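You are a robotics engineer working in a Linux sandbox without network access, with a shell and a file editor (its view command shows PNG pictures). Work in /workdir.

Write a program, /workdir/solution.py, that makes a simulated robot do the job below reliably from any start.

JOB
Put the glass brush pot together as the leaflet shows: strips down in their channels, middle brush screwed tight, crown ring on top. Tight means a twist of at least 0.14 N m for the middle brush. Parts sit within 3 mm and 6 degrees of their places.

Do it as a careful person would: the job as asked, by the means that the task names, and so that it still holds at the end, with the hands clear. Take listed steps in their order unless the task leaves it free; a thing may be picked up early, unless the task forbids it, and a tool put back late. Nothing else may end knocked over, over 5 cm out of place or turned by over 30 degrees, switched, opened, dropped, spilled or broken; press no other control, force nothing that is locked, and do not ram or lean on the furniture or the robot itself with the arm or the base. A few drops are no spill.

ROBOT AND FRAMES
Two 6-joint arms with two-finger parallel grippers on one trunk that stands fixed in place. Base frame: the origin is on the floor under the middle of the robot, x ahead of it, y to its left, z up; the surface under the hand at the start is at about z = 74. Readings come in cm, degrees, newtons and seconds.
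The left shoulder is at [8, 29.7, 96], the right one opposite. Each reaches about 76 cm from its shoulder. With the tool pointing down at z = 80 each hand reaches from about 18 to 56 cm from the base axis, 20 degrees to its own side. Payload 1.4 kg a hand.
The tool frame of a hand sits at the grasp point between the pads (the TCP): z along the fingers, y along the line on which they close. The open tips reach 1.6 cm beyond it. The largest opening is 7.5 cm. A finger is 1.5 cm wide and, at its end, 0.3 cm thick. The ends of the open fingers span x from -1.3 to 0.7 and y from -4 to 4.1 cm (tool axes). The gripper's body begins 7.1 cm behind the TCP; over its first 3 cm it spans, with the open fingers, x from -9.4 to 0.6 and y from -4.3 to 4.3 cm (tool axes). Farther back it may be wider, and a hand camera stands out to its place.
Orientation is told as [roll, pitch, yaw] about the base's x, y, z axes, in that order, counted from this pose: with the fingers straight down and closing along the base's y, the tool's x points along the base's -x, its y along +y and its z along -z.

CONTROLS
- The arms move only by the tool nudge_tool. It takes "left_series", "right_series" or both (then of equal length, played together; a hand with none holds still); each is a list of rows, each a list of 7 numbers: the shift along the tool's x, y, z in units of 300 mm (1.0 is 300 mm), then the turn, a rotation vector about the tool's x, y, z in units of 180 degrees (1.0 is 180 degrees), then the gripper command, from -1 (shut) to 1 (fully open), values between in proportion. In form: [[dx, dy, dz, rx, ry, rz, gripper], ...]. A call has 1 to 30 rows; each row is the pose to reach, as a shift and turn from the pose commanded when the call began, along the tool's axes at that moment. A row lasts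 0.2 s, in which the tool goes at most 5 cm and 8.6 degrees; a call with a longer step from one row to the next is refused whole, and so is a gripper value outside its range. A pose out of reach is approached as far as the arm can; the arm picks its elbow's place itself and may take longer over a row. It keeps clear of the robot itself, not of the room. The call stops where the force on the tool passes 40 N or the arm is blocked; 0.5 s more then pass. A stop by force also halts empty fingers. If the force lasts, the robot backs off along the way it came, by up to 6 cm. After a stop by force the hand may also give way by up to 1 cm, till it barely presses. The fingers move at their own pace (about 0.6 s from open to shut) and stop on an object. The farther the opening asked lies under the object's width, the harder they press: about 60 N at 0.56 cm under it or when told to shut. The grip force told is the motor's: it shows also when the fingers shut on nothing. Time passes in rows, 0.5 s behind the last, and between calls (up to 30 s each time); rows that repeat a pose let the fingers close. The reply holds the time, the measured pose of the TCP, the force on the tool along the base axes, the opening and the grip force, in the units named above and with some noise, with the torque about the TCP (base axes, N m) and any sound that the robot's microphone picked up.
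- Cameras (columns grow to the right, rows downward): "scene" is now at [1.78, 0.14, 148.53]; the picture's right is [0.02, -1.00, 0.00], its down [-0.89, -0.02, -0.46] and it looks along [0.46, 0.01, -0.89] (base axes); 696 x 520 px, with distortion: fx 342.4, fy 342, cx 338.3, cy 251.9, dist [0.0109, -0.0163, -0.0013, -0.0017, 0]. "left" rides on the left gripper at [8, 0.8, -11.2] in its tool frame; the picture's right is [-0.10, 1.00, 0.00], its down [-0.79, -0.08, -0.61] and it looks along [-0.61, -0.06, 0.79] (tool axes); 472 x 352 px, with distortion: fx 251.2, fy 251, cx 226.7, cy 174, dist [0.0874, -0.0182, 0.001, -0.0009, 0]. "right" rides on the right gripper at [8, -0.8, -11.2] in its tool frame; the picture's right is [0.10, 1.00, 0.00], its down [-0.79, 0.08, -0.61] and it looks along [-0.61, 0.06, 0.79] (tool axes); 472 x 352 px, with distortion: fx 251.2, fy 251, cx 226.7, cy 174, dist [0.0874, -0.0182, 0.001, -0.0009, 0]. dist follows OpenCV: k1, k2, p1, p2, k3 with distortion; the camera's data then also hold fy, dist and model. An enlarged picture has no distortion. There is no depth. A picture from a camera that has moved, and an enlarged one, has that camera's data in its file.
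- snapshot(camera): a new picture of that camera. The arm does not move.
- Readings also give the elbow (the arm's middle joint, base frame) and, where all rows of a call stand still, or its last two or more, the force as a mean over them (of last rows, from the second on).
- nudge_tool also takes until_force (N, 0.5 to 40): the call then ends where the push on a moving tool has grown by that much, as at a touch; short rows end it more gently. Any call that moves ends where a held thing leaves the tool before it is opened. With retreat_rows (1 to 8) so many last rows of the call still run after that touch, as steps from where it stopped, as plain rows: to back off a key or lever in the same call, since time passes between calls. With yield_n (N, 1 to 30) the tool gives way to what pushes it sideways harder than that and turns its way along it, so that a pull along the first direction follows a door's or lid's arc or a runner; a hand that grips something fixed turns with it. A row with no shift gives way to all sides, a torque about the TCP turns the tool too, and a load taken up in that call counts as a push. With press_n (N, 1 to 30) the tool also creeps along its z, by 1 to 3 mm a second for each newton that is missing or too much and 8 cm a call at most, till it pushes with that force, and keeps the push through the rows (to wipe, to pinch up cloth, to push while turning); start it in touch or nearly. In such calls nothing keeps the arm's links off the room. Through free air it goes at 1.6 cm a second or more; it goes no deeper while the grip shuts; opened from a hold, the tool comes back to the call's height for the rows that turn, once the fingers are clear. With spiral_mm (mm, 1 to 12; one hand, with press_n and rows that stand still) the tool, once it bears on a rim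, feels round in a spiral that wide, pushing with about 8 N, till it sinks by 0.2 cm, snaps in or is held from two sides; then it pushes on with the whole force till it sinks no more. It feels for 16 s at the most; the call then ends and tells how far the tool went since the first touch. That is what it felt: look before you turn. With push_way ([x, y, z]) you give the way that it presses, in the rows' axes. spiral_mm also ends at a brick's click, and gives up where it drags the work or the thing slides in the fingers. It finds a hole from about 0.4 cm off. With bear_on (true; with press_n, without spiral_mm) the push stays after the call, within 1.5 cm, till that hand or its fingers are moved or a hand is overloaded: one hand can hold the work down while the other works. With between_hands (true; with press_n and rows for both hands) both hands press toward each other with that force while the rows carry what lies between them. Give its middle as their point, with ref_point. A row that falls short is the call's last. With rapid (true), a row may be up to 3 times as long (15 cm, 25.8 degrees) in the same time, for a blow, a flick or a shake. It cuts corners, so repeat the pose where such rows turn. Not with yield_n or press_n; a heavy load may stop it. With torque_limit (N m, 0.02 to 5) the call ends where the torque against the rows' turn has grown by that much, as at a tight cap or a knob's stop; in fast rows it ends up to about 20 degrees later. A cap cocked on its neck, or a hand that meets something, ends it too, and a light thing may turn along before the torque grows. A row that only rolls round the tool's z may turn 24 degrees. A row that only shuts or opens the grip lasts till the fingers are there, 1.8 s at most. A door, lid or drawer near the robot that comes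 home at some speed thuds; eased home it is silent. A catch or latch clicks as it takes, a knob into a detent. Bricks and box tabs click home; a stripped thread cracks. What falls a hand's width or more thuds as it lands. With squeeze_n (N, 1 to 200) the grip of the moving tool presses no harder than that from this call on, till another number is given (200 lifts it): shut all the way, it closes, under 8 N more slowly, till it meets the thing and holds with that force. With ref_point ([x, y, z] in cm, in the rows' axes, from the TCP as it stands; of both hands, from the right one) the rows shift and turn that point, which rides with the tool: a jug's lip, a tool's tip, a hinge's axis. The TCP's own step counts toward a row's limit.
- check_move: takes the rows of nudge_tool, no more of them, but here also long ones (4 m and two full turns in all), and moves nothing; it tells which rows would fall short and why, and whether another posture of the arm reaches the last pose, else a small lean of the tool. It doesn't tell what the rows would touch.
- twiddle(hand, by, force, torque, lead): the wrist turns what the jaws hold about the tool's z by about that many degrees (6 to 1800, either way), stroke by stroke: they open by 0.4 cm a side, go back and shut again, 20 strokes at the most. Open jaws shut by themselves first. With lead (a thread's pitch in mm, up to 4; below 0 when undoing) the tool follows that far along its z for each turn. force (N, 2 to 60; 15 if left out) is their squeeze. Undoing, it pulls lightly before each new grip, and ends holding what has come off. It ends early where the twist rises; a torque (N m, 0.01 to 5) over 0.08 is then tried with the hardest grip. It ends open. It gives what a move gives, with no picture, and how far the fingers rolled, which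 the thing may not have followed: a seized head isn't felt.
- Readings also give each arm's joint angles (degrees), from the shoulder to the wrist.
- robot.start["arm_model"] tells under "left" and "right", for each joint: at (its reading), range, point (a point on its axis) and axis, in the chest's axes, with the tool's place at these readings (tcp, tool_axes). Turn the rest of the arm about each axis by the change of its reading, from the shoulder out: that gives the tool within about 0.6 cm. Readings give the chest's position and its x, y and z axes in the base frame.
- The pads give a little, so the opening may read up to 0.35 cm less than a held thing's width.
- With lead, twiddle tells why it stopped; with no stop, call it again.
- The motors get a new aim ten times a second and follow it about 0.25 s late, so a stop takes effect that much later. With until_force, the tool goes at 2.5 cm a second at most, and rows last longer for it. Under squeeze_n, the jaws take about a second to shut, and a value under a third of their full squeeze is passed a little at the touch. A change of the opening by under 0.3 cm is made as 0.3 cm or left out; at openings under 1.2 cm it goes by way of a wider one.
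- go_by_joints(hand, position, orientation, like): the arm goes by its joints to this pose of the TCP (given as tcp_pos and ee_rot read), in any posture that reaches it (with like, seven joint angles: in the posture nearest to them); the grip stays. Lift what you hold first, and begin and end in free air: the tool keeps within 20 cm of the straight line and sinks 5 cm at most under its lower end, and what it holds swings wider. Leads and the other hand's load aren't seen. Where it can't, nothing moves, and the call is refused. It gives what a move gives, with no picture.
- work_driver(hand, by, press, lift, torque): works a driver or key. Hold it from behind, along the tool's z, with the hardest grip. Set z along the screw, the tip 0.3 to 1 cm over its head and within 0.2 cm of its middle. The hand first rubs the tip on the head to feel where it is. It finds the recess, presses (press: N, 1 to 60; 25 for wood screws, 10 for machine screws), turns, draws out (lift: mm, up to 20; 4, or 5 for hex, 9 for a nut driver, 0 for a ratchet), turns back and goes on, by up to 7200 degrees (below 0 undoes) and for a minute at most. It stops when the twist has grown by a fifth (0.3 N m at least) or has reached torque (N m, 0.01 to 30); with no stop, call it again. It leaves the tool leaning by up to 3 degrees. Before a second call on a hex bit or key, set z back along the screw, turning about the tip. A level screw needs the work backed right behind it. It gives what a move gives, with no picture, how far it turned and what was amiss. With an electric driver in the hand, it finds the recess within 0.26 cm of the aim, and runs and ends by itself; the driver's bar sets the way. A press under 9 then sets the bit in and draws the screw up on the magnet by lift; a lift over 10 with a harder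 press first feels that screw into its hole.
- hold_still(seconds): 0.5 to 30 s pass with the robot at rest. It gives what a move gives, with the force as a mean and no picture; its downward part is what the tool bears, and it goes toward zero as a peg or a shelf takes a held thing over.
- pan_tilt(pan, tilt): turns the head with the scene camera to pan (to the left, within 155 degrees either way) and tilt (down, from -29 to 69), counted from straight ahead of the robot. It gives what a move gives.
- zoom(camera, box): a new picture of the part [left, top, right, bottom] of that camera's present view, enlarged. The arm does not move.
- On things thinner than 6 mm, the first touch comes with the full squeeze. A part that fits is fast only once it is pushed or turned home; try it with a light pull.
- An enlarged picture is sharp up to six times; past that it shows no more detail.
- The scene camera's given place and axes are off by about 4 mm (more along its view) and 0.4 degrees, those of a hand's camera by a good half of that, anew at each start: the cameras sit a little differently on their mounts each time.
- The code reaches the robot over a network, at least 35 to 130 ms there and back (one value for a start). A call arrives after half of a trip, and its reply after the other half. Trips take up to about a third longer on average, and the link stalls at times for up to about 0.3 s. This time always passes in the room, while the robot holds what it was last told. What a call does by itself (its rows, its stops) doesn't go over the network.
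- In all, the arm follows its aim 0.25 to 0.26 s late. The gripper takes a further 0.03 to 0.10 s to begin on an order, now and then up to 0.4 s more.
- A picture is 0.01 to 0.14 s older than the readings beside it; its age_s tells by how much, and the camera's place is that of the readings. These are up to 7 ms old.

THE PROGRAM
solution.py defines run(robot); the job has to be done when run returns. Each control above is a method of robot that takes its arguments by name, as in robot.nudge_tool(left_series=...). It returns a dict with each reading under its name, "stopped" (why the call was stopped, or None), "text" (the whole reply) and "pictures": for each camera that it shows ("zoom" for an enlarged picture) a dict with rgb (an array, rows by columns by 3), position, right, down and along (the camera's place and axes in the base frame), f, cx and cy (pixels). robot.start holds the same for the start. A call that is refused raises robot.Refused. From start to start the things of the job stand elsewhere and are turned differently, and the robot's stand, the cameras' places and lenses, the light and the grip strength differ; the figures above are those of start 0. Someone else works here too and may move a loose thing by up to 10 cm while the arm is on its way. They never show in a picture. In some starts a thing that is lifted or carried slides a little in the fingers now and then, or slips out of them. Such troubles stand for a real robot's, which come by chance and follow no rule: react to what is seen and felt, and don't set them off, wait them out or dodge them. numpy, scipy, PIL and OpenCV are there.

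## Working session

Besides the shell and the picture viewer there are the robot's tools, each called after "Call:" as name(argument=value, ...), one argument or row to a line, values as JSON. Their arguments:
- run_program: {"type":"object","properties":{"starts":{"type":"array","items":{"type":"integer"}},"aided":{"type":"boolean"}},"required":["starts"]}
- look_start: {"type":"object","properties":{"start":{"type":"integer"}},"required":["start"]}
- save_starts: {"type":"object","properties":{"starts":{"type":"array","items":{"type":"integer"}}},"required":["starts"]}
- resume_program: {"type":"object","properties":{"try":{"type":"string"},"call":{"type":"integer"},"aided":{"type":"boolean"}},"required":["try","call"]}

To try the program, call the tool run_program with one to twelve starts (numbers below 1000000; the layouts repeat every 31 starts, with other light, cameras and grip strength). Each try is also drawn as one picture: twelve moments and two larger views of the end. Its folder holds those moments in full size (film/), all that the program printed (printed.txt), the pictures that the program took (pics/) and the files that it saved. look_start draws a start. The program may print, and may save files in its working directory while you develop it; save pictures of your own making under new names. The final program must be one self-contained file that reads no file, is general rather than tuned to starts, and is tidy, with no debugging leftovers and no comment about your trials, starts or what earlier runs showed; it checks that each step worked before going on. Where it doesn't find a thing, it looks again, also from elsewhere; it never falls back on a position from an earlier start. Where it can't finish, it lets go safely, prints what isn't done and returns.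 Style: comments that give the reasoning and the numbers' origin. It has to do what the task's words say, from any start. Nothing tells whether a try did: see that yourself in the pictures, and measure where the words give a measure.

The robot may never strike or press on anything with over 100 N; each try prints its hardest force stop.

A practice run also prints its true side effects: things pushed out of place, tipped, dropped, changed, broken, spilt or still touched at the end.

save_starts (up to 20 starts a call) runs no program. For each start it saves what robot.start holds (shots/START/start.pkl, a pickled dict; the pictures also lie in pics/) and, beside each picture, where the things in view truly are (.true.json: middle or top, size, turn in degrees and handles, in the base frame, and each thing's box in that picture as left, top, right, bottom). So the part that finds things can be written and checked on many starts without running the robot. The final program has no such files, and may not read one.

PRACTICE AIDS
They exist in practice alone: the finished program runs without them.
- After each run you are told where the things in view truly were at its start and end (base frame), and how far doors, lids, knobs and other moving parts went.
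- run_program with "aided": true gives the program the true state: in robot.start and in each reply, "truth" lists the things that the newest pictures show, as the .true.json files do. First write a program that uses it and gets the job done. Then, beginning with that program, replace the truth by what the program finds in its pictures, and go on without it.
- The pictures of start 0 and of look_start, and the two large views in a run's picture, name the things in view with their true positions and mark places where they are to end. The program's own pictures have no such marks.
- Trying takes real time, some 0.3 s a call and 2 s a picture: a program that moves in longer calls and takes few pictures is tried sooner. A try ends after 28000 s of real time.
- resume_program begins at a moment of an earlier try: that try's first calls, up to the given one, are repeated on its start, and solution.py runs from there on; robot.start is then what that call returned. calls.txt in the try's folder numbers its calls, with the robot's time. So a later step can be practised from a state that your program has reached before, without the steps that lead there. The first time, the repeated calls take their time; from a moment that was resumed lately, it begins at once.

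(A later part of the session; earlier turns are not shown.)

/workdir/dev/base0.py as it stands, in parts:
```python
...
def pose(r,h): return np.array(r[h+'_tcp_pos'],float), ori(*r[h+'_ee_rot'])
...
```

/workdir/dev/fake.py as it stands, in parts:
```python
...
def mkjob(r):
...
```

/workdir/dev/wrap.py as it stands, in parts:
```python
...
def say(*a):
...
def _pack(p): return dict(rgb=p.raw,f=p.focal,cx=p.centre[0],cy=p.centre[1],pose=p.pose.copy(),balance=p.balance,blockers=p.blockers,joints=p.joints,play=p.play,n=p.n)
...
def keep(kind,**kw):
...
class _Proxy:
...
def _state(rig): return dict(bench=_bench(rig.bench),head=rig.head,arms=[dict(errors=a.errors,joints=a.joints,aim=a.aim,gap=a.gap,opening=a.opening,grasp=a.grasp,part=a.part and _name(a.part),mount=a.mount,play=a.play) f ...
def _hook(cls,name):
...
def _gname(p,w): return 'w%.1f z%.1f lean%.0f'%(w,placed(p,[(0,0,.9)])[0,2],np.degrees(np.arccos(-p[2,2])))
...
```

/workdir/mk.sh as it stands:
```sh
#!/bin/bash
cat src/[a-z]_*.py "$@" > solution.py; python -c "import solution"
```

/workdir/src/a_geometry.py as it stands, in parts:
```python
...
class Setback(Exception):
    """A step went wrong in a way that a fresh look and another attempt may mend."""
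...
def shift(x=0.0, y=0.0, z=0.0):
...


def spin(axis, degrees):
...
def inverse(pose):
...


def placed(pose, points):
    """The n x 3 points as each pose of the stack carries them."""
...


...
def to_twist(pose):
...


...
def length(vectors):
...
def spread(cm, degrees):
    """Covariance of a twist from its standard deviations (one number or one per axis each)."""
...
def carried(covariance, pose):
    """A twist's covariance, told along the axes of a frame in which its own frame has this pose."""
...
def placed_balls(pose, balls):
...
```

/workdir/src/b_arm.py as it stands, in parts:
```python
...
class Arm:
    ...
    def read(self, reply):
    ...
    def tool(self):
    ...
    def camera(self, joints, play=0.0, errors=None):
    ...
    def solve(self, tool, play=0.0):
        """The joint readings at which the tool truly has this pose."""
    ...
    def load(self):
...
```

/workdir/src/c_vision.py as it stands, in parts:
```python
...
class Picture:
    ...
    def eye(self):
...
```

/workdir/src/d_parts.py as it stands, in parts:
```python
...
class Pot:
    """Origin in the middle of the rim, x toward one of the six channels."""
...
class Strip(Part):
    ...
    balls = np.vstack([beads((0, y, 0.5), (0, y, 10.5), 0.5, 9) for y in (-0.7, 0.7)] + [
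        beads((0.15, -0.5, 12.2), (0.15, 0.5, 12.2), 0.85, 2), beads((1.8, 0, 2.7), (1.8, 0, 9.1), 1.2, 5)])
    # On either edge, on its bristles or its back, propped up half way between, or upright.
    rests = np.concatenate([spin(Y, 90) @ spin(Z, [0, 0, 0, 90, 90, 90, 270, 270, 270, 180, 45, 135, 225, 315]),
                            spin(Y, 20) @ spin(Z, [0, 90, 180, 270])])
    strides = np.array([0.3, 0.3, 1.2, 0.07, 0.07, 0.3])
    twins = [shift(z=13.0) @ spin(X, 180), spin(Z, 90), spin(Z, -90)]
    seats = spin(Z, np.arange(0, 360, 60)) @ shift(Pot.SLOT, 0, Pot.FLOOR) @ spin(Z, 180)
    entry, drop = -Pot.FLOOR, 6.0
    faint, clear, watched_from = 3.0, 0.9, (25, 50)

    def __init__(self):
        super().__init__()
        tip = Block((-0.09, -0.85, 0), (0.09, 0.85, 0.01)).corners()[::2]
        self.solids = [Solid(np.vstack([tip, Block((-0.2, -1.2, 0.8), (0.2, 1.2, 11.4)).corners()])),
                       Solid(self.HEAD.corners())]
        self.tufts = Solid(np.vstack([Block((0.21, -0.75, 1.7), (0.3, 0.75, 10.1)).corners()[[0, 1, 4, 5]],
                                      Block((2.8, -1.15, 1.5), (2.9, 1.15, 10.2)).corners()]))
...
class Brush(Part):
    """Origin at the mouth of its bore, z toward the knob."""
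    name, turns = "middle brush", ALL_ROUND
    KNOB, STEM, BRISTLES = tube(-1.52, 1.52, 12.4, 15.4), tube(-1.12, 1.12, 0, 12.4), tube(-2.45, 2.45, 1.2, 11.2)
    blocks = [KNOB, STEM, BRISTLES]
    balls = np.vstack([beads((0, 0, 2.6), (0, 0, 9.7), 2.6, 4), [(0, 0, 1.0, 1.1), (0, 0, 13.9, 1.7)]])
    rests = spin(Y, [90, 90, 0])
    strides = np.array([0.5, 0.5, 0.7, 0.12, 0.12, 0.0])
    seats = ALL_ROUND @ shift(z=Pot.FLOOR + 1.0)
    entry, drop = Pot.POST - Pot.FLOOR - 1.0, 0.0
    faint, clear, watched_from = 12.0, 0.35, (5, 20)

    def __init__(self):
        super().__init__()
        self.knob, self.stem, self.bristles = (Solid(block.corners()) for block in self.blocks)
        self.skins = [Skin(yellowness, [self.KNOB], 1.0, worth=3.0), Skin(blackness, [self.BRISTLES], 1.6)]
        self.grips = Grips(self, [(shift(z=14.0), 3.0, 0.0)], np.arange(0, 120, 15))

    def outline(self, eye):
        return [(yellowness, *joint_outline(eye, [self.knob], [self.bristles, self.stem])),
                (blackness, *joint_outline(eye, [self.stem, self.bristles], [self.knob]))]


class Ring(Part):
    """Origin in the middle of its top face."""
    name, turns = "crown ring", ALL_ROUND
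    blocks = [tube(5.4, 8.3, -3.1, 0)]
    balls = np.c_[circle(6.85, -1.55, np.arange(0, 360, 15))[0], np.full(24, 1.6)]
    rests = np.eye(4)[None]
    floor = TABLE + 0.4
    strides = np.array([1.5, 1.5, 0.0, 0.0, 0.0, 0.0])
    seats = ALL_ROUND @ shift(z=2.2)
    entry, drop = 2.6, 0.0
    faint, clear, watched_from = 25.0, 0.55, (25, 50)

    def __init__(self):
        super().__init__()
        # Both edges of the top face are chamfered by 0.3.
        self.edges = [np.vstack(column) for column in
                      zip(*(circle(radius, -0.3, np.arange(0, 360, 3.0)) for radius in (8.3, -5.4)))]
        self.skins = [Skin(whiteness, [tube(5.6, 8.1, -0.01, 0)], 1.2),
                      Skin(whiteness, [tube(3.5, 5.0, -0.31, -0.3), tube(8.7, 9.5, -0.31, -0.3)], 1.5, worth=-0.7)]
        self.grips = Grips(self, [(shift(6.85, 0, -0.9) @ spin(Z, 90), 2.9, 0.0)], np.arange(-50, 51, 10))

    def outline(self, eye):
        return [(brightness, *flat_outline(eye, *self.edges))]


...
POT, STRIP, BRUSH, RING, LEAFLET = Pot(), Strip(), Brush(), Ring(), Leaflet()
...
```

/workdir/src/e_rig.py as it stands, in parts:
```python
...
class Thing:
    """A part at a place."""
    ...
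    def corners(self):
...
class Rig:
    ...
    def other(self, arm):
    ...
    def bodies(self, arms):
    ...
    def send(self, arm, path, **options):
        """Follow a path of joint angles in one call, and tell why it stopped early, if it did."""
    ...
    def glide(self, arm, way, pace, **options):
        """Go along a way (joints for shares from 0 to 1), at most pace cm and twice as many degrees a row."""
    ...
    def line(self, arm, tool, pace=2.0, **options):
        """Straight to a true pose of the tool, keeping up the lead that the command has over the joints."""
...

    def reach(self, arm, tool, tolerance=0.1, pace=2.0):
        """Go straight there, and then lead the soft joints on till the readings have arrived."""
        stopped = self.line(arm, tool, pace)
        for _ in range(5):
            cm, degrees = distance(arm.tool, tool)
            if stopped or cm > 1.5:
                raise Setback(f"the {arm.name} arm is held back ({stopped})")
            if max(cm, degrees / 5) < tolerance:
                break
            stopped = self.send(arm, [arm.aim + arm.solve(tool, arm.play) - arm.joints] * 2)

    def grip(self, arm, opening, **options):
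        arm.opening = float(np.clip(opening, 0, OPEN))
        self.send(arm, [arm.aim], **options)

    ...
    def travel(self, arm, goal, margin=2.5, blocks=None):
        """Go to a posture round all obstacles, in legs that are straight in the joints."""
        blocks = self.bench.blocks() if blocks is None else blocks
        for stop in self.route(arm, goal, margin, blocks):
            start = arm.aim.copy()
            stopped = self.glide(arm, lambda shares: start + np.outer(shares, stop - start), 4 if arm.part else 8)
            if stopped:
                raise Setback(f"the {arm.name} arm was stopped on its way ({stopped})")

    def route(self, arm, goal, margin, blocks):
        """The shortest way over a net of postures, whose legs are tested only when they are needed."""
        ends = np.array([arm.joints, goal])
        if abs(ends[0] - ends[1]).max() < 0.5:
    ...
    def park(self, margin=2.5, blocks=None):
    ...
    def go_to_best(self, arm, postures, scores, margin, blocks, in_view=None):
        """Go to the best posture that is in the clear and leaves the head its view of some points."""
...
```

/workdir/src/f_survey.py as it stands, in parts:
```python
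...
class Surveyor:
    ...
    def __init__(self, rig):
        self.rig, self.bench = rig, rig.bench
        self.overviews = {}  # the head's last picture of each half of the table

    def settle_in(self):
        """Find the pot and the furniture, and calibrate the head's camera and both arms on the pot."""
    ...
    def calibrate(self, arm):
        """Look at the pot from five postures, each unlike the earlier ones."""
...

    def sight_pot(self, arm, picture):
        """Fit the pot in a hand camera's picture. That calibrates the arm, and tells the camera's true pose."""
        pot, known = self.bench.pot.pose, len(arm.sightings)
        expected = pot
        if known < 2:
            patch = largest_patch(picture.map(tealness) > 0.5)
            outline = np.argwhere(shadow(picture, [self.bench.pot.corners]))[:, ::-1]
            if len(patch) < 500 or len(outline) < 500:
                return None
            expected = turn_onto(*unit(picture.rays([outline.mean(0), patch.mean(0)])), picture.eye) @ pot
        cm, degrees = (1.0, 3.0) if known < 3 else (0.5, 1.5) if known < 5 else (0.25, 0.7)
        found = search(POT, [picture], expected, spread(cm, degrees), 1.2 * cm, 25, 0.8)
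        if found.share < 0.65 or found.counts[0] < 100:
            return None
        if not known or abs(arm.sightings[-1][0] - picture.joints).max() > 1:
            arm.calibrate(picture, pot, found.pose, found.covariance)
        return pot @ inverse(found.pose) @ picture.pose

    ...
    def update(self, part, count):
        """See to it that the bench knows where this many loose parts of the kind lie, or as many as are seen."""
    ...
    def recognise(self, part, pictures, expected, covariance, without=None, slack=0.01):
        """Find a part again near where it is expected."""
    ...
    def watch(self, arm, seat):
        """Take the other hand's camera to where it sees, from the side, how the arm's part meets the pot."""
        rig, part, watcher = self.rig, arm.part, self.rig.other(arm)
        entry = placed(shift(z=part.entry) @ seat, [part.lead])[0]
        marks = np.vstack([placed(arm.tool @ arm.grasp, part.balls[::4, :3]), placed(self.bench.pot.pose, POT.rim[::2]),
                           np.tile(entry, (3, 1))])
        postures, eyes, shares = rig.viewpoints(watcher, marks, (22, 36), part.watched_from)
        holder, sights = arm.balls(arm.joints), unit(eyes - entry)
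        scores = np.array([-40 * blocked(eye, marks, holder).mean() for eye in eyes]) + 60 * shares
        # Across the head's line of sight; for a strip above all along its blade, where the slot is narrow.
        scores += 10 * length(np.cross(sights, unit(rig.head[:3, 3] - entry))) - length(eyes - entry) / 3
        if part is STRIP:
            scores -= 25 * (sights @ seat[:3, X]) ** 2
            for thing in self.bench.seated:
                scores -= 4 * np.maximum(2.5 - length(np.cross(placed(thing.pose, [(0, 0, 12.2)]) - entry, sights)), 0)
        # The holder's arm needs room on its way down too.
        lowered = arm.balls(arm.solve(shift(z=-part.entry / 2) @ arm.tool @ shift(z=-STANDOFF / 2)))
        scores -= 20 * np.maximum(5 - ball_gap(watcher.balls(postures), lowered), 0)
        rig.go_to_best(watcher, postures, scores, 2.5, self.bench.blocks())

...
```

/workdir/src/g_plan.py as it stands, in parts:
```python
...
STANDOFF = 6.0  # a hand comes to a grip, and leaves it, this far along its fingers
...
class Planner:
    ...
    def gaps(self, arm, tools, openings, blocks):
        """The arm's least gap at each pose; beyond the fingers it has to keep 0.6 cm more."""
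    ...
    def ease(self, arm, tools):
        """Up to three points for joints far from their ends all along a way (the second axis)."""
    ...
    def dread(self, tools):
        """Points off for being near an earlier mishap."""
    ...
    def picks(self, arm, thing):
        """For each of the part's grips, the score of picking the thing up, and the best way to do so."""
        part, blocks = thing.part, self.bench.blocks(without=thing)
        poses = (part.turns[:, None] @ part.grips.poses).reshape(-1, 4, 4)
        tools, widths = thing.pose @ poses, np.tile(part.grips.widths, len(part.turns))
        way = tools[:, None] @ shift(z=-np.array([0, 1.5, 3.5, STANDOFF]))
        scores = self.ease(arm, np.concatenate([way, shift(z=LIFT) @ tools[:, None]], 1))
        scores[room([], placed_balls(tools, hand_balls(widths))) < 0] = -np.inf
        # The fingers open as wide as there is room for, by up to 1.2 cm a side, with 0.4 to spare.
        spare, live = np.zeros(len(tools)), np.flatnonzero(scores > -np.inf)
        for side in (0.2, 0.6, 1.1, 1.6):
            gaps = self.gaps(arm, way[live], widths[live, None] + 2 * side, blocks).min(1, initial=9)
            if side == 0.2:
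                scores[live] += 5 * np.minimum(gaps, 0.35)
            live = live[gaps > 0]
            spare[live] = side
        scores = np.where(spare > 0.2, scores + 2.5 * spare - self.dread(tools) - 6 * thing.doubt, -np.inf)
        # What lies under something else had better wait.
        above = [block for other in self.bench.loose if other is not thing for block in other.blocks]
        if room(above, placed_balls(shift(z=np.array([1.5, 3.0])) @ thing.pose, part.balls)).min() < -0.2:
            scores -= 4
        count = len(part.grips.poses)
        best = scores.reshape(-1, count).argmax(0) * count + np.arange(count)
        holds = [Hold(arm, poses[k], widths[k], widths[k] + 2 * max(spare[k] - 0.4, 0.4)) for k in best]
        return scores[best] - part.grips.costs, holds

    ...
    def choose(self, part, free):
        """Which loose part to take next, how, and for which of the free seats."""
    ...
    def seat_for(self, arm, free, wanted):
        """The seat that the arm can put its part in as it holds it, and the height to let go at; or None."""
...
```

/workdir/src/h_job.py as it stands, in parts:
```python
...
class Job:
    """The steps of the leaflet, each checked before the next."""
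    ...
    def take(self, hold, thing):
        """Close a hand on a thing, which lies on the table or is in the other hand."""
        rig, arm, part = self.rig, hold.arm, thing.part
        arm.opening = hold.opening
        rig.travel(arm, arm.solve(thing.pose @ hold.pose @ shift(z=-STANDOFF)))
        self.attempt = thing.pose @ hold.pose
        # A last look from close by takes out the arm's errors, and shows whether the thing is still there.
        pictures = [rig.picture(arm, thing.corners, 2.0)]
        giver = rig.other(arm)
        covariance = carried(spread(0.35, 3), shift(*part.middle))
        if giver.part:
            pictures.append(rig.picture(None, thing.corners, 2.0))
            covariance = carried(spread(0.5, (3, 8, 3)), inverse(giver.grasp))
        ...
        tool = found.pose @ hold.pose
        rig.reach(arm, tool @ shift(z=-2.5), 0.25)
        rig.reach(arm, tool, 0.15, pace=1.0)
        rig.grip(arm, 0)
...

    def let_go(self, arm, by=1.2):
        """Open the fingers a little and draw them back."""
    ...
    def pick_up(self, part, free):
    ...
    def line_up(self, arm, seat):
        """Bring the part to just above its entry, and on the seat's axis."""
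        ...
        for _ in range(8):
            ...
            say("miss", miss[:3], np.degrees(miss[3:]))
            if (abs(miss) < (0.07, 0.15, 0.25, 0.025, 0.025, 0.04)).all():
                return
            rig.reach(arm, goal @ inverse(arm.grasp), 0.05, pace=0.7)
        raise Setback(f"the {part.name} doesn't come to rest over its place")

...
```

View /workdir/view/a.png

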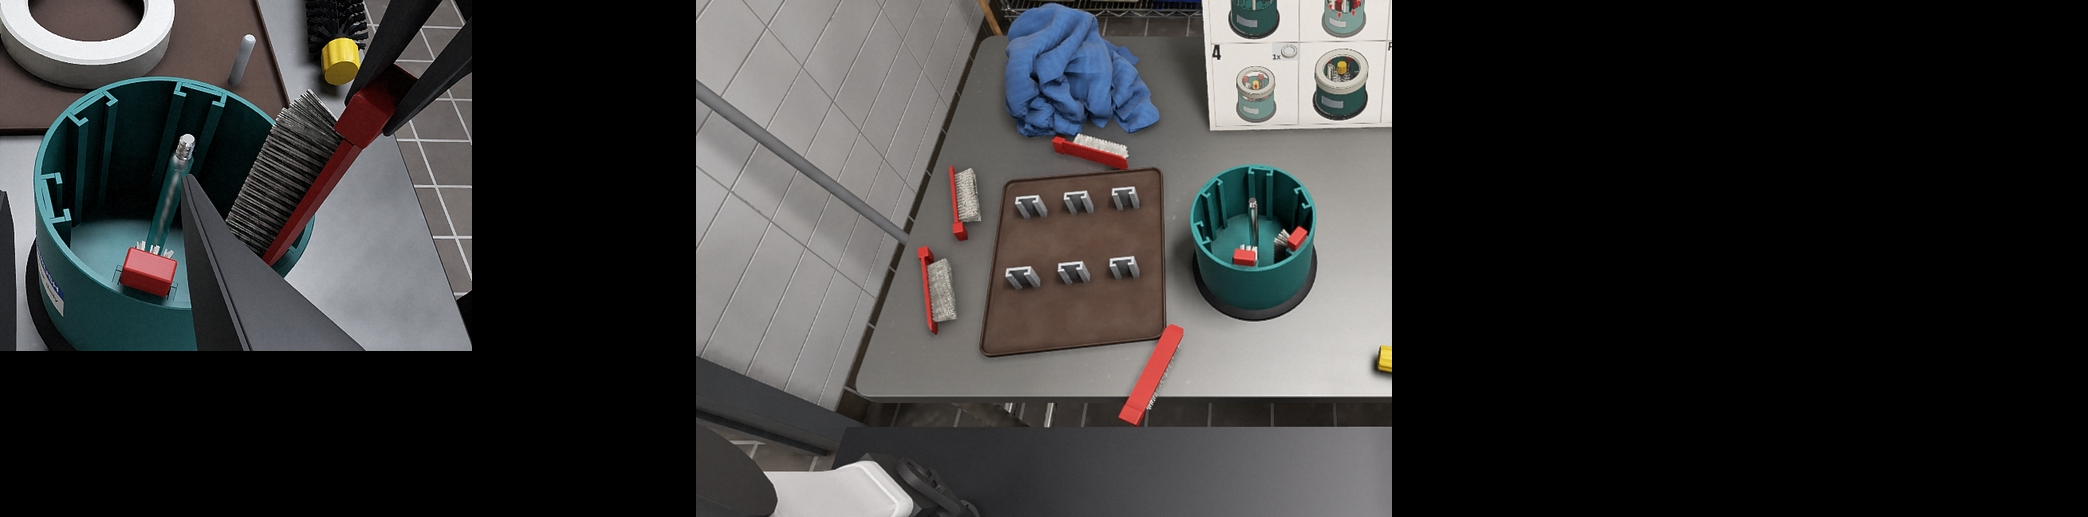

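```bash
cd /workdir && cat > /tmp/ed.py <<'E'
from dev.ed import *
cut('e','    def reach(self','    def grip(self','''    def reach(self, arm, tool, tolerance, pace=2.0):
        """Go straight there, and then lead the soft joints on till the readings have arrived.

        The tolerance (cm) holds along the axes, and at the origin, of the held part or else of the tool.
        """
        stopped = self.line(arm, tool, pace)
        spot = arm.grasp if arm.part else np.eye(4)
        for _ in range(6):
            miss = to_twist(inverse(tool @ spot) @ arm.tool @ spot)
            if stopped or length(miss[:3]) > 2.0:
                raise Setback(f"the {arm.name} arm is held back")
            if (abs(miss[:3]) < tolerance).all() and np.degrees(length(miss[3:])) < 1.0:
                break
            # Joints that stick and slip overshoot a full correction.
            stopped = self.send(arm, [arm.aim + 0.7 * (arm.solve(tool, arm.play) - arm.joints)])

''')
sub('e','''                raise Setback(f"the {arm.name} arm was stopped on its way ({stopped})")
''','''                raise Setback(f"the {arm.name} arm was stopped on its way ({stopped})")
            # Where the robot bends a row round itself, its command parts from the aim without a word.
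            # In free air the joints come to rest about the command, so they draw the aim back to it.
            arm.aim += 0.5 * (arm.joints - arm.aim)
''')
cut('f','    def sight_pot(self','        expected = pot\n','''    def sight_pot(self, arm, picture):
        """Fit the pot in a hand camera's picture. That calibrates the arm, and tells the camera's true pose."""
        pot, known = self.bench.pot.pose, len(arm.sightings)
        picture.blockers = np.vstack([self.rig.bodies(self.rig.arms)] + [
            placed_balls(thing.pose, thing.part.balls) for thing in self.bench.seated])
''')
sub('f','''        if found.share < 0.65 or found.counts[0] < 100:
            return None
        if not known or abs(arm.sightings[-1][0] - picture.joints).max() > 1:
            arm.calibrate(picture, pot, found.pose, found.covariance)
''','''        if found.share < 0.65 or found.count < 100:
            return None
        arm.calibrate(picture, pot, found.pose, found.covariance)
''')
cut('f','''        rig.go_to_best(watcher, postures, scores, 2.5, self.bench.blocks())''',None,'''        # Where the pot isn't made out, the calibrated arm still tells the camera's pose to about 0.2 cm.
        self.correction = np.eye(4)
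        for _ in range(2):
            rig.go_to_best(watcher, postures, scores, 2.5, self.bench.blocks())
            picture = rig.picture(watcher, placed(self.bench.pot.pose, POT.rim), 1.5)
            true = self.sight_pot(watcher, picture)
            if true is not None:
                self.correction = true @ inverse(watcher.camera(watcher.joints, watcher.play))
                return
            scores -= 30 * (length(eyes - picture.eye) < 10)

    def at_pot(self, watcher, points):
        """Pictures of some points near the pot, by the watcher and the head."""
        pictures = [self.rig.picture(camera, points, 2.0) for camera in (watcher, None)]
        pictures[0].pose = self.correction @ pictures[0].pose
        return pictures

    def see_held(self, arm):
        """Where the arm's part truly is over the pot. What that differs from the readings is put down to the grasp."""
        expected = arm.tool @ arm.grasp
        pictures = self.at_pot(self.rig.other(arm), placed(expected, arm.part.corners))
        found = self.recognise(arm.part, pictures, expected, carried(spread(0.4, (2.5, 6, 2.5)), inverse(arm.grasp)))
        if found.share < 0.5 * arm.part.clear:
            raise Setback(f"the {arm.part.name} isn't where the hand should hold it")
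        arm.grasp = inverse(arm.tool) @ found.pose
        return found.pose
''')
sub('f','''        self.overviews = {}  # the head's last picture of each half of the table
''','''        self.overviews = {}          # the head's last picture of each half of the table
        self.correction = np.eye(4)  # takes the watching camera from its reckoned pose to its true one
''')
sub('h','''        self.attempt = thing.pose @ hold.pose
''','')
sub('h','''        rig.reach(arm, tool @ shift(z=-2.5), 0.25)
        rig.reach(arm, tool, 0.15, pace=1.0)''','''        rig.reach(arm, tool @ shift(z=-2.5), (0.25, 0.2, 0.5))
        rig.reach(arm, tool, 0.15, pace=1.0)''')
sub('h','''            if (abs(miss) < (0.07, 0.15, 0.25, 0.025, 0.025, 0.04)).all():
                return
            rig.reach(arm, goal @ inverse(arm.grasp), 0.05, pace=0.7)''','''            if (abs(miss) < np.r_[part.capture, 0.25, np.radians((1.5, 1.5, 2.5))]).all():
                return
            rig.reach(arm, goal @ inverse(arm.grasp), 0.7 * np.r_[part.capture, 0.25], pace=0.7)''')
sub('d','''    entry, drop = -Pot.FLOOR, 6.0
''','''    entry, drop, capture = -Pot.FLOOR, 6.0, (0.08, 0.18)
''')
sub('d','''    entry, drop = Pot.POST - Pot.FLOOR - 1.0, 0.0
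''','''    entry, drop, capture = Pot.POST - Pot.FLOOR - 1.0, 4.0, (0.1, 0.1)
''')
sub('d','''    entry, drop = 2.6, 0.0
''','''    entry, drop, capture = 2.6, 0.0, (0.12, 0.12)
''')
s=open('src/g_plan.py').read()
s=s.rstrip('\n')+'''

    def stroke(self):
        """The arm that can turn the seated brush farthest at one go, and its tool's poses along that stroke."""
        grips, blocks, strokes = BRUSH.grips, self.bench.blocks(without=self.bench.seated[-1]), []
        clockwise = self.bench.pot.pose @ BRUSH.seats[::-1]
        for arm in self.rig.arms:
            for grip, cost in zip(grips.poses, grips.costs):
                tools = clockwise @ grip
                way = tools[:, None] @ shift(z=-np.array([0, STANDOFF]))
                points = self.ease(arm, way) - self.dread(tools)
                live = np.flatnonzero(points > -np.inf)
                points[live[self.gaps(arm, way[live], 5.5, blocks).min(1, initial=9) < 0.3]] = -np.inf
                for steps in (12, 9, 6, 4):
                    windows = (np.arange(len(tools))[:, None] + np.arange(steps + 1)) % len(tools)
                    best = windows[points[windows].min(1).argmax()]
                    # The steeper the hand, the smaller the circle that it has to go round.
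                    strokes.append((points[best].min() + steps - 3 * cost - 2 * grip[2, 2], arm, tools[best]))
        score, arm, tools = max(strokes, key=lambda stroke: stroke[0])
        if score == -np.inf:
            raise Setback("no hand can turn the middle brush")
        return arm, tools
'''
open('src/g_plan.py','w').write(s)
E
./py /tmp/ed.py && cat >> dev/wrap.py <<'E'
@_hook(Surveyor,'sight_pot')
def _(old,self,arm,picture):
    r=old(self,arm,picture)
    if r is None: say('  POT NOT SEEN',arm.name);keep('nopot',pictures=[_pack(picture)],**_state(self.rig))
    return r
def _tr(word):
    return [{k:v for k,v in t.items() if k not in('box','size','boxes')} for t in (_STATE['truth'] or []) if word in str(t.get('name',t))]
E
./py - <<'E'
from dev.lib import *
L=log('013_start0');print(L[-1]['truth'])
E
```

```text
[{'name': 'brush pot', 'centre': [41.4, 1.9, 82.1], 'size': [17.6, 17.6, 16.3], 'yaw': 83.0, 'tilt': 0, 'foot_top_z': [74.0, 90.3]}, {'name': 'brush strip', 'centre': [38.0, -2.6, 82.3], 'size': [2.4, 3.4, 13.0], 'yaw': 143.0, 'tilt': 0, 'foot_top_z': [75.8, 88.8]}, {'name': 'brush strip', 'centre': [27.1, 53.3, 102.8], 'size': [2.4, 3.4, 13.0], 'yaw': 64.0, 'tilt': 69, 'foot_top_z': [99.3, 106.4]}, {'name': 'brush strip', 'centre': [24.8, 14.1, 75.7], 'size': [2.4, 3.4, 13.0], 'yaw': -112.0, 'tilt': 90, 'foot_top_z': [74.0, 77.3]}, {'name': 'brush strip', 'centre': [35.9, 2.6, 82.3], 'size': [2.4, 3.4, 13.0], 'yaw': 83.0, 'tilt': 0, 'foot_top_z': [75.8, 88.7]}, {'name': 'brush strip', 'centre': [60.5, 27.2, 75.6], 'size': [2.4, 3.4, 13.0], 'yaw': 179.0, 'tilt': 94, 'foot_top_z': [73.6, 77.6]}, {'name': 'brush strip', 'centre': [37.0, 45.0, 75.1], 'size': [2.4, 3.4, 13.0], 'yaw': 109.0, 'tilt': 90, 'foot_top_z': [73.8, 76.5]}, {'name': 'crown ring',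 'centre': [49.0, -35.4, 75.9], 'size': [16.6, 16.6, 3.1], 'yaw': -70.0, 'tilt': 0, 'foot_top_z': [74.4, 77.5]}, {'name': 'middle brush', 'centre': [25.4, -21.5, 76.5], 'size': [5.2, 4.9, 15.4], 'yaw': -11.0, 'tilt': 90, 'foot_top_z': [74.0, 78.9]}, {'name': 'ring tray', 'centre': [47.9, -36.7, 76.7], 'size': [24.0, 28.0, 5.4], 'yaw': -92.0, 'tilt': 0, 'foot_top_z': [74.0, 79.4]}, {'name': 'strip tray', 'centre': [42.6, 26.8, 76.2], 'size': [24.0, 28.0, 4.4], 'yaw': -84.0, 'tilt': 0, 'foot_top_z': [74.0, 78.4]}]
```

```bash
cd /workdir && cat > dev/e7.py <<'E'
def _b(word): return [(t['centre'],t['yaw'],t['tilt'],t['foot_top_z']) for t in (_STATE['truth'] or []) if word in t['name']]
def lower(job,part,heights):
    rig=job.rig;free=list(range(36))
    job.surveyor.update(part,1)
    arm,wanted=job.pick_up(part,free)
    k,release=job.planner.seat_for(arm,free,wanted);seat=job.bench.pot.pose@part.seats[k]
    job.line_up(arm,seat);say('truth',_b(part.name),_b('pot'))
    for h in heights:
        if h<release-.5 and release>0: break
        rig.line(arm,shift(z=h)@seat@inverse(arm.grasp),pace=.5)
        m=to_twist(inverse(seat)@arm.tool@arm.grasp)
        P=job.surveyor.at_pot(rig.other(arm),placed(arm.tool@arm.grasp,part.corners))
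        say('lowered to',h,'release',release,m[:3],np.degrees(m[3:]),'F',arm.force,'T',arm.torque,_b(part.name))
    job.let_go(arm)
    job.surveyor.at_pot(rig.other(arm),placed(seat,part.corners));say('released',_b(part.name))
    job.bench.seated.append(Thing(part,seat))
    return arm,seat
def run(robot):
    job=Job(_Proxy(robot));rig=job.rig
    try:
        job.surveyor.settle_in()
        job.surveyor.update(BRUSH,1);job.surveyor.update(RING,1)
        arm,seat=lower(job,BRUSH,[12,8,4,2.5,1.5,.7,0])
        found=job.surveyor.recognise(BRUSH,job.surveyor.at_pot(rig.other(arm),placed(seat,BRUSH.KNOB.corners())),seat,spread((.1,.1,1),.5),job.bench.seated[-1])
        dz=(inverse(seat)@found.pose)[2,3];say('dz',dz)
        rig.park()
        arm,tools=job.planner.stroke();say('STROKE',arm.name,len(tools),arm.solve(tools[0]).round(),arm.solve(tools[-1]).round(),'lean',np.degrees(np.arccos(-tools[0][2,2])))
        tools=shift(z=dz)@tools
        arm.opening=5.4;rig.travel(arm,arm.solve(tools[0]@shift(z=-STANDOFF)))
        rig.reach(arm,tools[0],.15)
        pot=job.bench.pot.pose;limit=.2;span=10*(len(tools)-1);stops=0
        for k in range(26):
            rig.grip(arm,0,squeeze_n=20);start=arm.tool;lead=arm.aim-arm.joints;T0=arm.torque
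            def way(s,a=0,b=-span,down=.3): return arm.solve(shift(z=-down*np.minimum(4*s,1))@pot@spin(Z,a+(b-a)*s)@inverse(pot)@start)+lead
            st=rig.glide(arm,way,2.5,torque_limit=limit)
            turned=np.degrees(to_twist(arm.tool@inverse(start))[5])
            rig.picture(None,placed(seat,BRUSH.KNOB.corners()),1)
            say('stroke',k,'limit',limit,'stop',st,'turned',turned,'z',arm.tool[2,3],'gap',arm.gap,'gripF',_STATE['last'].get(arm.name+'_gripper_force'),'F',arm.force,'T0',T0,'T',arm.torque,_b('middle'))
            rig.grip(arm,5.4)
            if st:
                stops+=1
                if stops>=3: break
            now=arm.tool;lead=arm.aim-arm.joints
            rig.glide(arm,lambda s:arm.solve(pot@spin(Z,-turned*s)@inverse(pot)@now)+lead,4)
            rig.reach(arm,shift(z=start[2,3]-tools[0][2,3])@tools[0],.2)
        rig.grip(arm,5.4,squeeze_n=200)
        job.let_go(arm,0);rig.park()
        lower(job,RING,[1.5,.5,0,-.7,-1.5,-2.2])
        rig.park()
    except Exception: say(traceback.format_exc())
    say('done')
E
./mk.sh dev/wrap.py dev/e7.py && cat > /tmp/a.py <<'E'
exec(open('/workdir/dev/fake.py').read().split("if __name__")[0])
VERBOSE=True
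for r in ('012_start14','012_start3','012_start13','012_start2','012_start4','012_start17'):
    job=mkjob(r);rig=job.rig
    for part in (BRUSH,RING):
        thing,hold,seat=job.planner.choose(part,list(range(36)));say(r,job.bench.pot.pose[:2,3],part.name,hold.arm.name,_gname(hold.pose,hold.width))
        job.bench.seated.append(Thing(part,job.bench.pot.pose@part.seats[0]))
        if part is BRUSH:
            arm,tools=job.planner.stroke();say('STROKE',arm.name,len(tools),arm.solve(tools[0]).round(),arm.solve(tools[-1]).round(),'lean',np.degrees(np.arccos(-tools[0][2,2])))
E
./py /tmp/a.py
```

```text
[2 t5 c2] 012_start14 [50.19 -8.64] middle brush left w3.0 z13.9 lean90
[2 t5 c3] STROKE right 13 [ 15.  38. -16. -39.  42.  65.] [ 36.  36. -12. -44. -41. -61.] lean 45.00000000000001
[2 t5 c3] 012_start14 [50.19 -8.64] crown ring right w2.9 z-0.9 lean30
[4 t5 c4] 012_start3 [47.33  0.96] middle brush right w3.0 z13.9 lean75
[4 t5 c5] STROKE left 13 [-45.  38. -15. -45.  40.  58.] [-25.  43. -25. -34. -43. -68.] lean 45.0
[4 t5 c6] 012_start3 [47.33  0.96] crown ring right w2.9 z-0.9 lean30
[6 t5 c7] 012_start13 [ 45.81 -14.24] middle brush right w3.0 z13.9 lean75
[6 t5 c7] STROKE right 13 [ 15.  29.  -6. -33.  28.  68.] [ 28.  26.  -1. -40. -26. -58.] lean 29.999999999999954
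[6 t5 c8] 012_start13 [ 45.81 -14.24] crown ring right w2.9 z-0.9 lean30
[8 t5 c10] 012_start2 [ 52.56 -20.02] middle brush right w3.0 z13.9 lean60
[8 t5 c10] STROKE right 13 [  7.  38. -21. -31.  27.  62.] [ 18.  38. -21. -31. -27. -62.] lean 29.999999999999993
[8 t5 c11] 012_start2 [ 52.56 -20.02] crown ring right w2.9 z-0.9 lean30
[10 t5 c12] 012_start4 [38.83 -0.24] middle brush left w3.0 z13.9 lean60
[10 t5 c13] STROKE left 13 [-48.  31.  -9. -36.  27.  61.] [-37.  32. -10. -34. -27. -64.] lean 29.999999999999993
[10 t5 c14] 012_start4 [38.83 -0.24] crown ring right w2.9 z-0.9 lean30
[12 t5 c15] 012_start17 [ 50.55 -14.14] middle brush right w3.0 z14.1 lean45
[12 t5 c16] STROKE right 13 [ 14.  38. -20. -31.  27.  62.] [ 25.  38. -20. -31. -27. -62.] lean 29.999999999999964
[12 t5 c17] 012_start17 [ 50.55 -14.14] crown ring right w2.9 z-0.9 lean30
```

```bash
cd /workdir && ./py - <<'E'
from dev.ed import *
sub('g',"""        count = len(part.grips.poses)
""","""        # Between equals, the nearer arm takes it.
        scores -= length(thing.pose[:3, 3] - arm.foot[:3, 3]) / 40
        count = len(part.grips.poses)
""")
import json,glob
for s in range(21):
    t=json.load(open(glob.glob(f'/workdir/shots/{s}/pics/*scene.true.json')[0]))
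    t=t if isinstance(t,list) else t['things']
    print(s,[(x['name'][:6],x['centre'][:2],x['tilt']) for x in t if x['name'] in('brush pot','middle brush','crown ring')])
E
./mk.sh dev/wrap.py dev/e7.py
```

```text
0 [('brush ', [41.4, 1.9], 0), ('crown ', [49.0, -35.4], 0), ('middle', [25.4, -21.5], 90)]
1 [('brush ', [52.2, -15.3], 0), ('crown ', [53.6, -44.6], 0), ('middle', [31.7, -37.8], 89)]
2 [('brush ', [52.2, -20.4], 0), ('crown ', [49.4, -49.7], 0), ('middle', [36.6, -37.8], 15)]
3 [('brush ', [47.1, 0.8], 0), ('crown ', [50.8, -26.9], 0), ('middle', [26.4, -26.7], 90)]
4 [('brush ', [39.5, -0.6], 0), ('crown ', [39.9, -33.0], 0), ('middle', [42.7, -14.8], 90)]
5 [('brush ', [44.5, -0.5], 0), ('crown ', [51.0, -45.3], 0), ('middle', [31.1, -28.3], 90)]
6 [('brush ', [43.2, -0.9], 0), ('crown ', [53.6, -28.9], 0), ('middle', [32.0, -22.7], 90)]
7 [('brush ', [54.6, -1.1], 0), ('crown ', [51.3, -32.6], 0), ('middle', [32.7, -18.1], 90)]
8 [('brush ', [45.5, -13.2], 0), ('crown ', [46.8, -45.0], 0), ('middle', [32.7, -25.6], 90)]
9 [('brush ', [49.3, -6.0], 0), ('crown ', [58.6, -45.7], 0), ('middle', [38.9, -24.9], 90)]
10 [('brush ', [45.7, -13.4], 0), ('crown ', [46.4, -45.2], 0), ('middle', [25.8, -33.5], 90)]
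11 [('brush ', [52.0, -6.1], 0), ('crown ', [41.9, -42.3], 0), ('middle', [40.5, -24.2], 90)]
12 [('brush ', [59.8, -6.8], 0), ('crown ', [57.7, -41.6], 0), ('middle', [36.8, -38.1], 90)]
13 [('brush ', [45.6, -14.4], 0), ('crown ', [42.9, -55.7], 0), ('middle', [38.9, -33.9], 90)]
14 [('brush ', [50.4, -8.3], 0), ('crown ', [54.2, -42.0], 0), ('middle', [42.3, -32.1], 0)]
15 [('brush ', [41.5, -11.6], 0), ('crown ', [48.9, -42.0], 0), ('middle', [25.7, -26.2], 90)]
16 [('brush ', [57.8, -6.0], 0), ('crown ', [55.1, -37.4], 0), ('middle', [44.0, -26.7], 0)]
17 [('brush ', [50.7, -14.7], 0), ('crown ', [56.9, -49.0], 0), ('middle', [52.3, -29.8], 90)]
18 [('brush ', [57.1, -11.0], 0), ('crown ', [52.3, -51.7], 0), ('middle', [48.1, -34.4], 90)]
19 [('brush ', [41.6, -5.6], 0), ('crown ', [47.5, -35.5], 0), ('middle', [26.8, -20.7], 90)]
20 [('brush ', [50.0, -12.1], 0), ('crown ', [59.6, -42.1], 0), ('middle', [30.5, -33.6], 90)]
```

Call:
run_program(
  starts=[14,3,12,2],
  aided=true,
)

```text
start 14: the program ran to its end; ended at 360 s after 233 calls; force stops 0; side effects: none; picture: runs/014_start14/film.png
truly, at the start (base frame, cm): brush pot middle [50.4, -8.3, 82.1], turned -122.0 degrees; brush strip middle [40.5, 28.7, 75.5], turned 20.0 degrees; brush strip middle [45.2, 21.8, 77.3], turned 162.0 degrees; brush strip middle [63.2, 20.6, 76.3], turned -68.0 degrees; brush strip middle [48.0, 20.6, 75.5], turned 167.0 degrees; brush strip middle [52.9, 22.4, 76.1], turned 9.0 degrees; brush strip middle [55.4, 28.3, 76.1], turned 44.0 degrees; crown ring middle [54.2, -42.0, 75.9], turned -101.0 degrees; middle brush middle [42.3, -32.1, 82.1], turned -101.0 degrees; ring tray middle [50.6, -39.8, 76.7], turned -101.0 degrees;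 strip tray middle [52.8, 27.9, 76.2], turned -72.0 degrees
truly, at the end (base frame, cm): brush pot middle [50.4, -8.3, 82.1], turned -122.0 degrees; brush strip middle [40.5, 28.7, 75.5], turned 20.0 degrees; brush strip middle [45.2, 21.8, 77.3], turned 162.0 degrees; brush strip middle [63.2, 20.6, 76.3], turned -68.0 degrees; brush strip middle [48.0, 20.6, 75.5], turned 167.0 degrees; brush strip middle [52.9, 22.4, 76.1], turned 9.0 degrees; brush strip middle [55.4, 28.3, 76.1], turned 44.0 degrees; crown ring middle [50.4, -8.2, 85.9], turned -42.0 degrees; middle brush middle [50.4, -8.3, 83.5], turned -160.0 degrees; ring tray middle [50.6, -39.8, 76.7], turned -101.0 degrees

start 3: the program ran to its end; ended at 122 s after 109 calls; force stops 0; side effects: pot brush is still touched; picture: runs/014_start3/film.png
truly, at the start (base frame, cm): brush pot middle [47.1, 0.8, 82.1], turned 101.0 degrees; brush strip middle [31.5, 50.7, 75.1], turned -179.0 degrees; brush strip middle [60.8, 24.5, 76.2], turned 64.0 degrees; brush strip middle [49.3, 27.7, 75.9], turned -72.0 degrees; brush strip middle [48.0, 15.0, 75.7], turned -4.0 degrees; brush strip middle [36.3, 32.6, 75.5], turned 20.0 degrees; brush strip middle [46.1, 32.9, 75.5], turned -46.0 degrees; crown ring middle [50.8, -26.9, 75.9], turned -88.0 degrees; middle brush middle [26.4, -26.7, 76.5], turned 170.0 degrees; ring tray middle [46.7, -25.5, 76.7], turned -88.0 degrees; strip tray middle [45.6, 31.9, 76.2], turned -82.0 degrees
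truly, at the end (base frame, cm): brush pot middle [47.1, 0.8, 82.1], turned 101.0 degrees; brush strip middle [31.5, 50.7, 75.1], turned -179.0 degrees; brush strip middle [60.8, 24.5, 76.2], turned 64.0 degrees; brush strip middle [49.3, 27.7, 75.9], turned -72.0 degrees; brush strip middle [48.0, 15.0, 75.7], turned -4.0 degrees; brush strip middle [36.3, 32.6, 75.5], turned 20.0 degrees; brush strip middle [46.1, 32.9, 75.5], turned -46.0 degrees; crown ring middle [50.8, -26.9, 75.9], turned -88.0 degrees; middle brush middle [47.0, 1.9, 98.1], turned 97.0 degrees; strip tray middle [45.6, 31.9, 76.2], turned -82.0 degrees; brush pot leaflet middle [74.6, -6.2, 87.3], turned -96.0 degrees; blue staff t-shirt middle [74.1, 33.0, 78.3], its own corners (two of the hem, then the upper outer ends) [[64.3, 32.1, 74.3], [74.7, 34.5, 74.2], [66.1, 19.4, 75.1], [66.7, 39.0, 74.1]], the middle of its top edge [84.8, 29.8, 74.5], 12% lying open; ring tray middle [46.7, -25.5, 76.7], turned -88.0 degrees

start 12: the program ran to its end; ended at 88 s after 63 calls; force stops 0; side effects: pot brush is still touched; picture: runs/014_start12/film.png
truly, at the start (base frame, cm): brush pot middle [59.8, -6.8, 82.1], turned 55.0 degrees; brush strip middle [38.0, 29.5, 75.1], turned -177.0 degrees; brush strip middle [56.1, 28.6, 75.5], turned -27.0 degrees; brush strip middle [59.8, 14.1, 76.5], turned 17.0 degrees; brush strip middle [43.6, 21.3, 75.5], turned -18.0 degrees; brush strip middle [71.9, 37.0, 75.6], turned -22.0 degrees; brush strip middle [38.2, 9.8, 75.1], turned 14.0 degrees; crown ring middle [57.7, -41.6, 75.9], turned -40.0 degrees; middle brush middle [36.8, -38.1, 76.5], turned 168.0 degrees; strip tray middle [54.7, 23.4, 76.2], turned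 -89.0 degrees
truly, at the end (base frame, cm): brush pot middle [59.8, -6.8, 82.1], turned 55.0 degrees; brush strip middle [38.0, 29.5, 75.1], turned -177.0 degrees; brush strip middle [56.1, 28.6, 75.5], turned -27.0 degrees; brush strip middle [59.8, 14.1, 76.5], turned 17.0 degrees; brush strip middle [43.6, 21.3, 75.5], turned -18.0 degrees; brush strip middle [71.9, 37.0, 75.6], turned -22.0 degrees; brush strip middle [38.2, 9.8, 75.1], turned 14.0 degrees; crown ring middle [57.7, -41.6, 75.9], turned -40.0 degrees; middle brush middle [59.7, -6.6, 100.0], turned 115.0 degrees; strip tray middle [54.7, 23.4, 76.2], turned -89.0 degrees; brush pot leaflet middle [85.0, -17.2, 87.3], turned -91.0 degrees; blue staff t-shirt middle [84.0, 28.0, 78.3], its own corners (two of the hem, then the upper outer ends) [[74.3, 27.1, 74.3], [84.7, 29.5, 74.2], [75.8, 14.9, 75.1], [76.7, 34.0, 74.1]], the middle of its top edge [94.8, 24.8, 74.5], 12% lying open

start 2: the program ran to its end; ended at 89 s after 62 calls; force stops 0; side effects: pot brush is still touched; picture: runs/014_start2/film.png
truly, at the start (base frame, cm): brush pot middle [52.2, -20.4, 82.1], turned -88.0 degrees; brush strip middle [69.7, 9.6, 75.8], turned 83.0 degrees; brush strip middle [55.9, 27.4, 75.1], turned 82.0 degrees; brush strip middle [45.2, -0.5, 75.1], turned 69.0 degrees; brush strip middle [37.5, 14.1, 75.5], turned -14.0 degrees; brush strip middle [60.6, -6.0, 75.7], turned -14.0 degrees; brush strip middle [55.3, 16.8, 76.1], turned -113.0 degrees; crown ring middle [49.4, -49.7, 75.9], turned -99.0 degrees; middle brush middle [36.6, -37.8, 82.1], turned -80.0 degrees; strip tray middle [48.5, 14.0, 76.2], turned -102.0 degrees
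truly, at the end (base frame, cm): brush pot middle [52.2, -20.4, 82.1], turned -88.0 degrees; brush strip middle [69.7, 9.6, 75.8], turned 83.0 degrees; brush strip middle [55.9, 27.4, 75.1], turned 82.0 degrees; brush strip middle [45.2, -0.5, 75.1], turned 69.0 degrees; brush strip middle [37.5, 14.1, 75.5], turned -14.0 degrees; brush strip middle [60.6, -6.0, 75.7], turned -14.0 degrees; brush strip middle [55.3, 16.8, 76.1], turned -113.0 degrees; crown ring middle [49.4, -49.7, 75.9], turned -99.0 degrees; middle brush middle [52.7, -20.3, 99.8], turned 32.0 degrees; strip tray middle [48.5, 14.0, 76.2], turned -102.0 degrees; brush pot leaflet middle [79.6, -33.7, 87.3], turned -91.0 degrees; blue staff t-shirt middle [79.1, 18.0, 78.3], its own corners (two of the hem, then the upper outer ends) [[69.3, 17.1, 74.3], [79.7, 19.5, 74.2], [71.2, 4.7, 75.3], [71.7, 24.0, 74.1]], the middle of its top edge [89.8, 14.8, 74.5], 12% lying open; ring tray middle [45.7, -47.6, 76.7], turned -99.0 degrees
```

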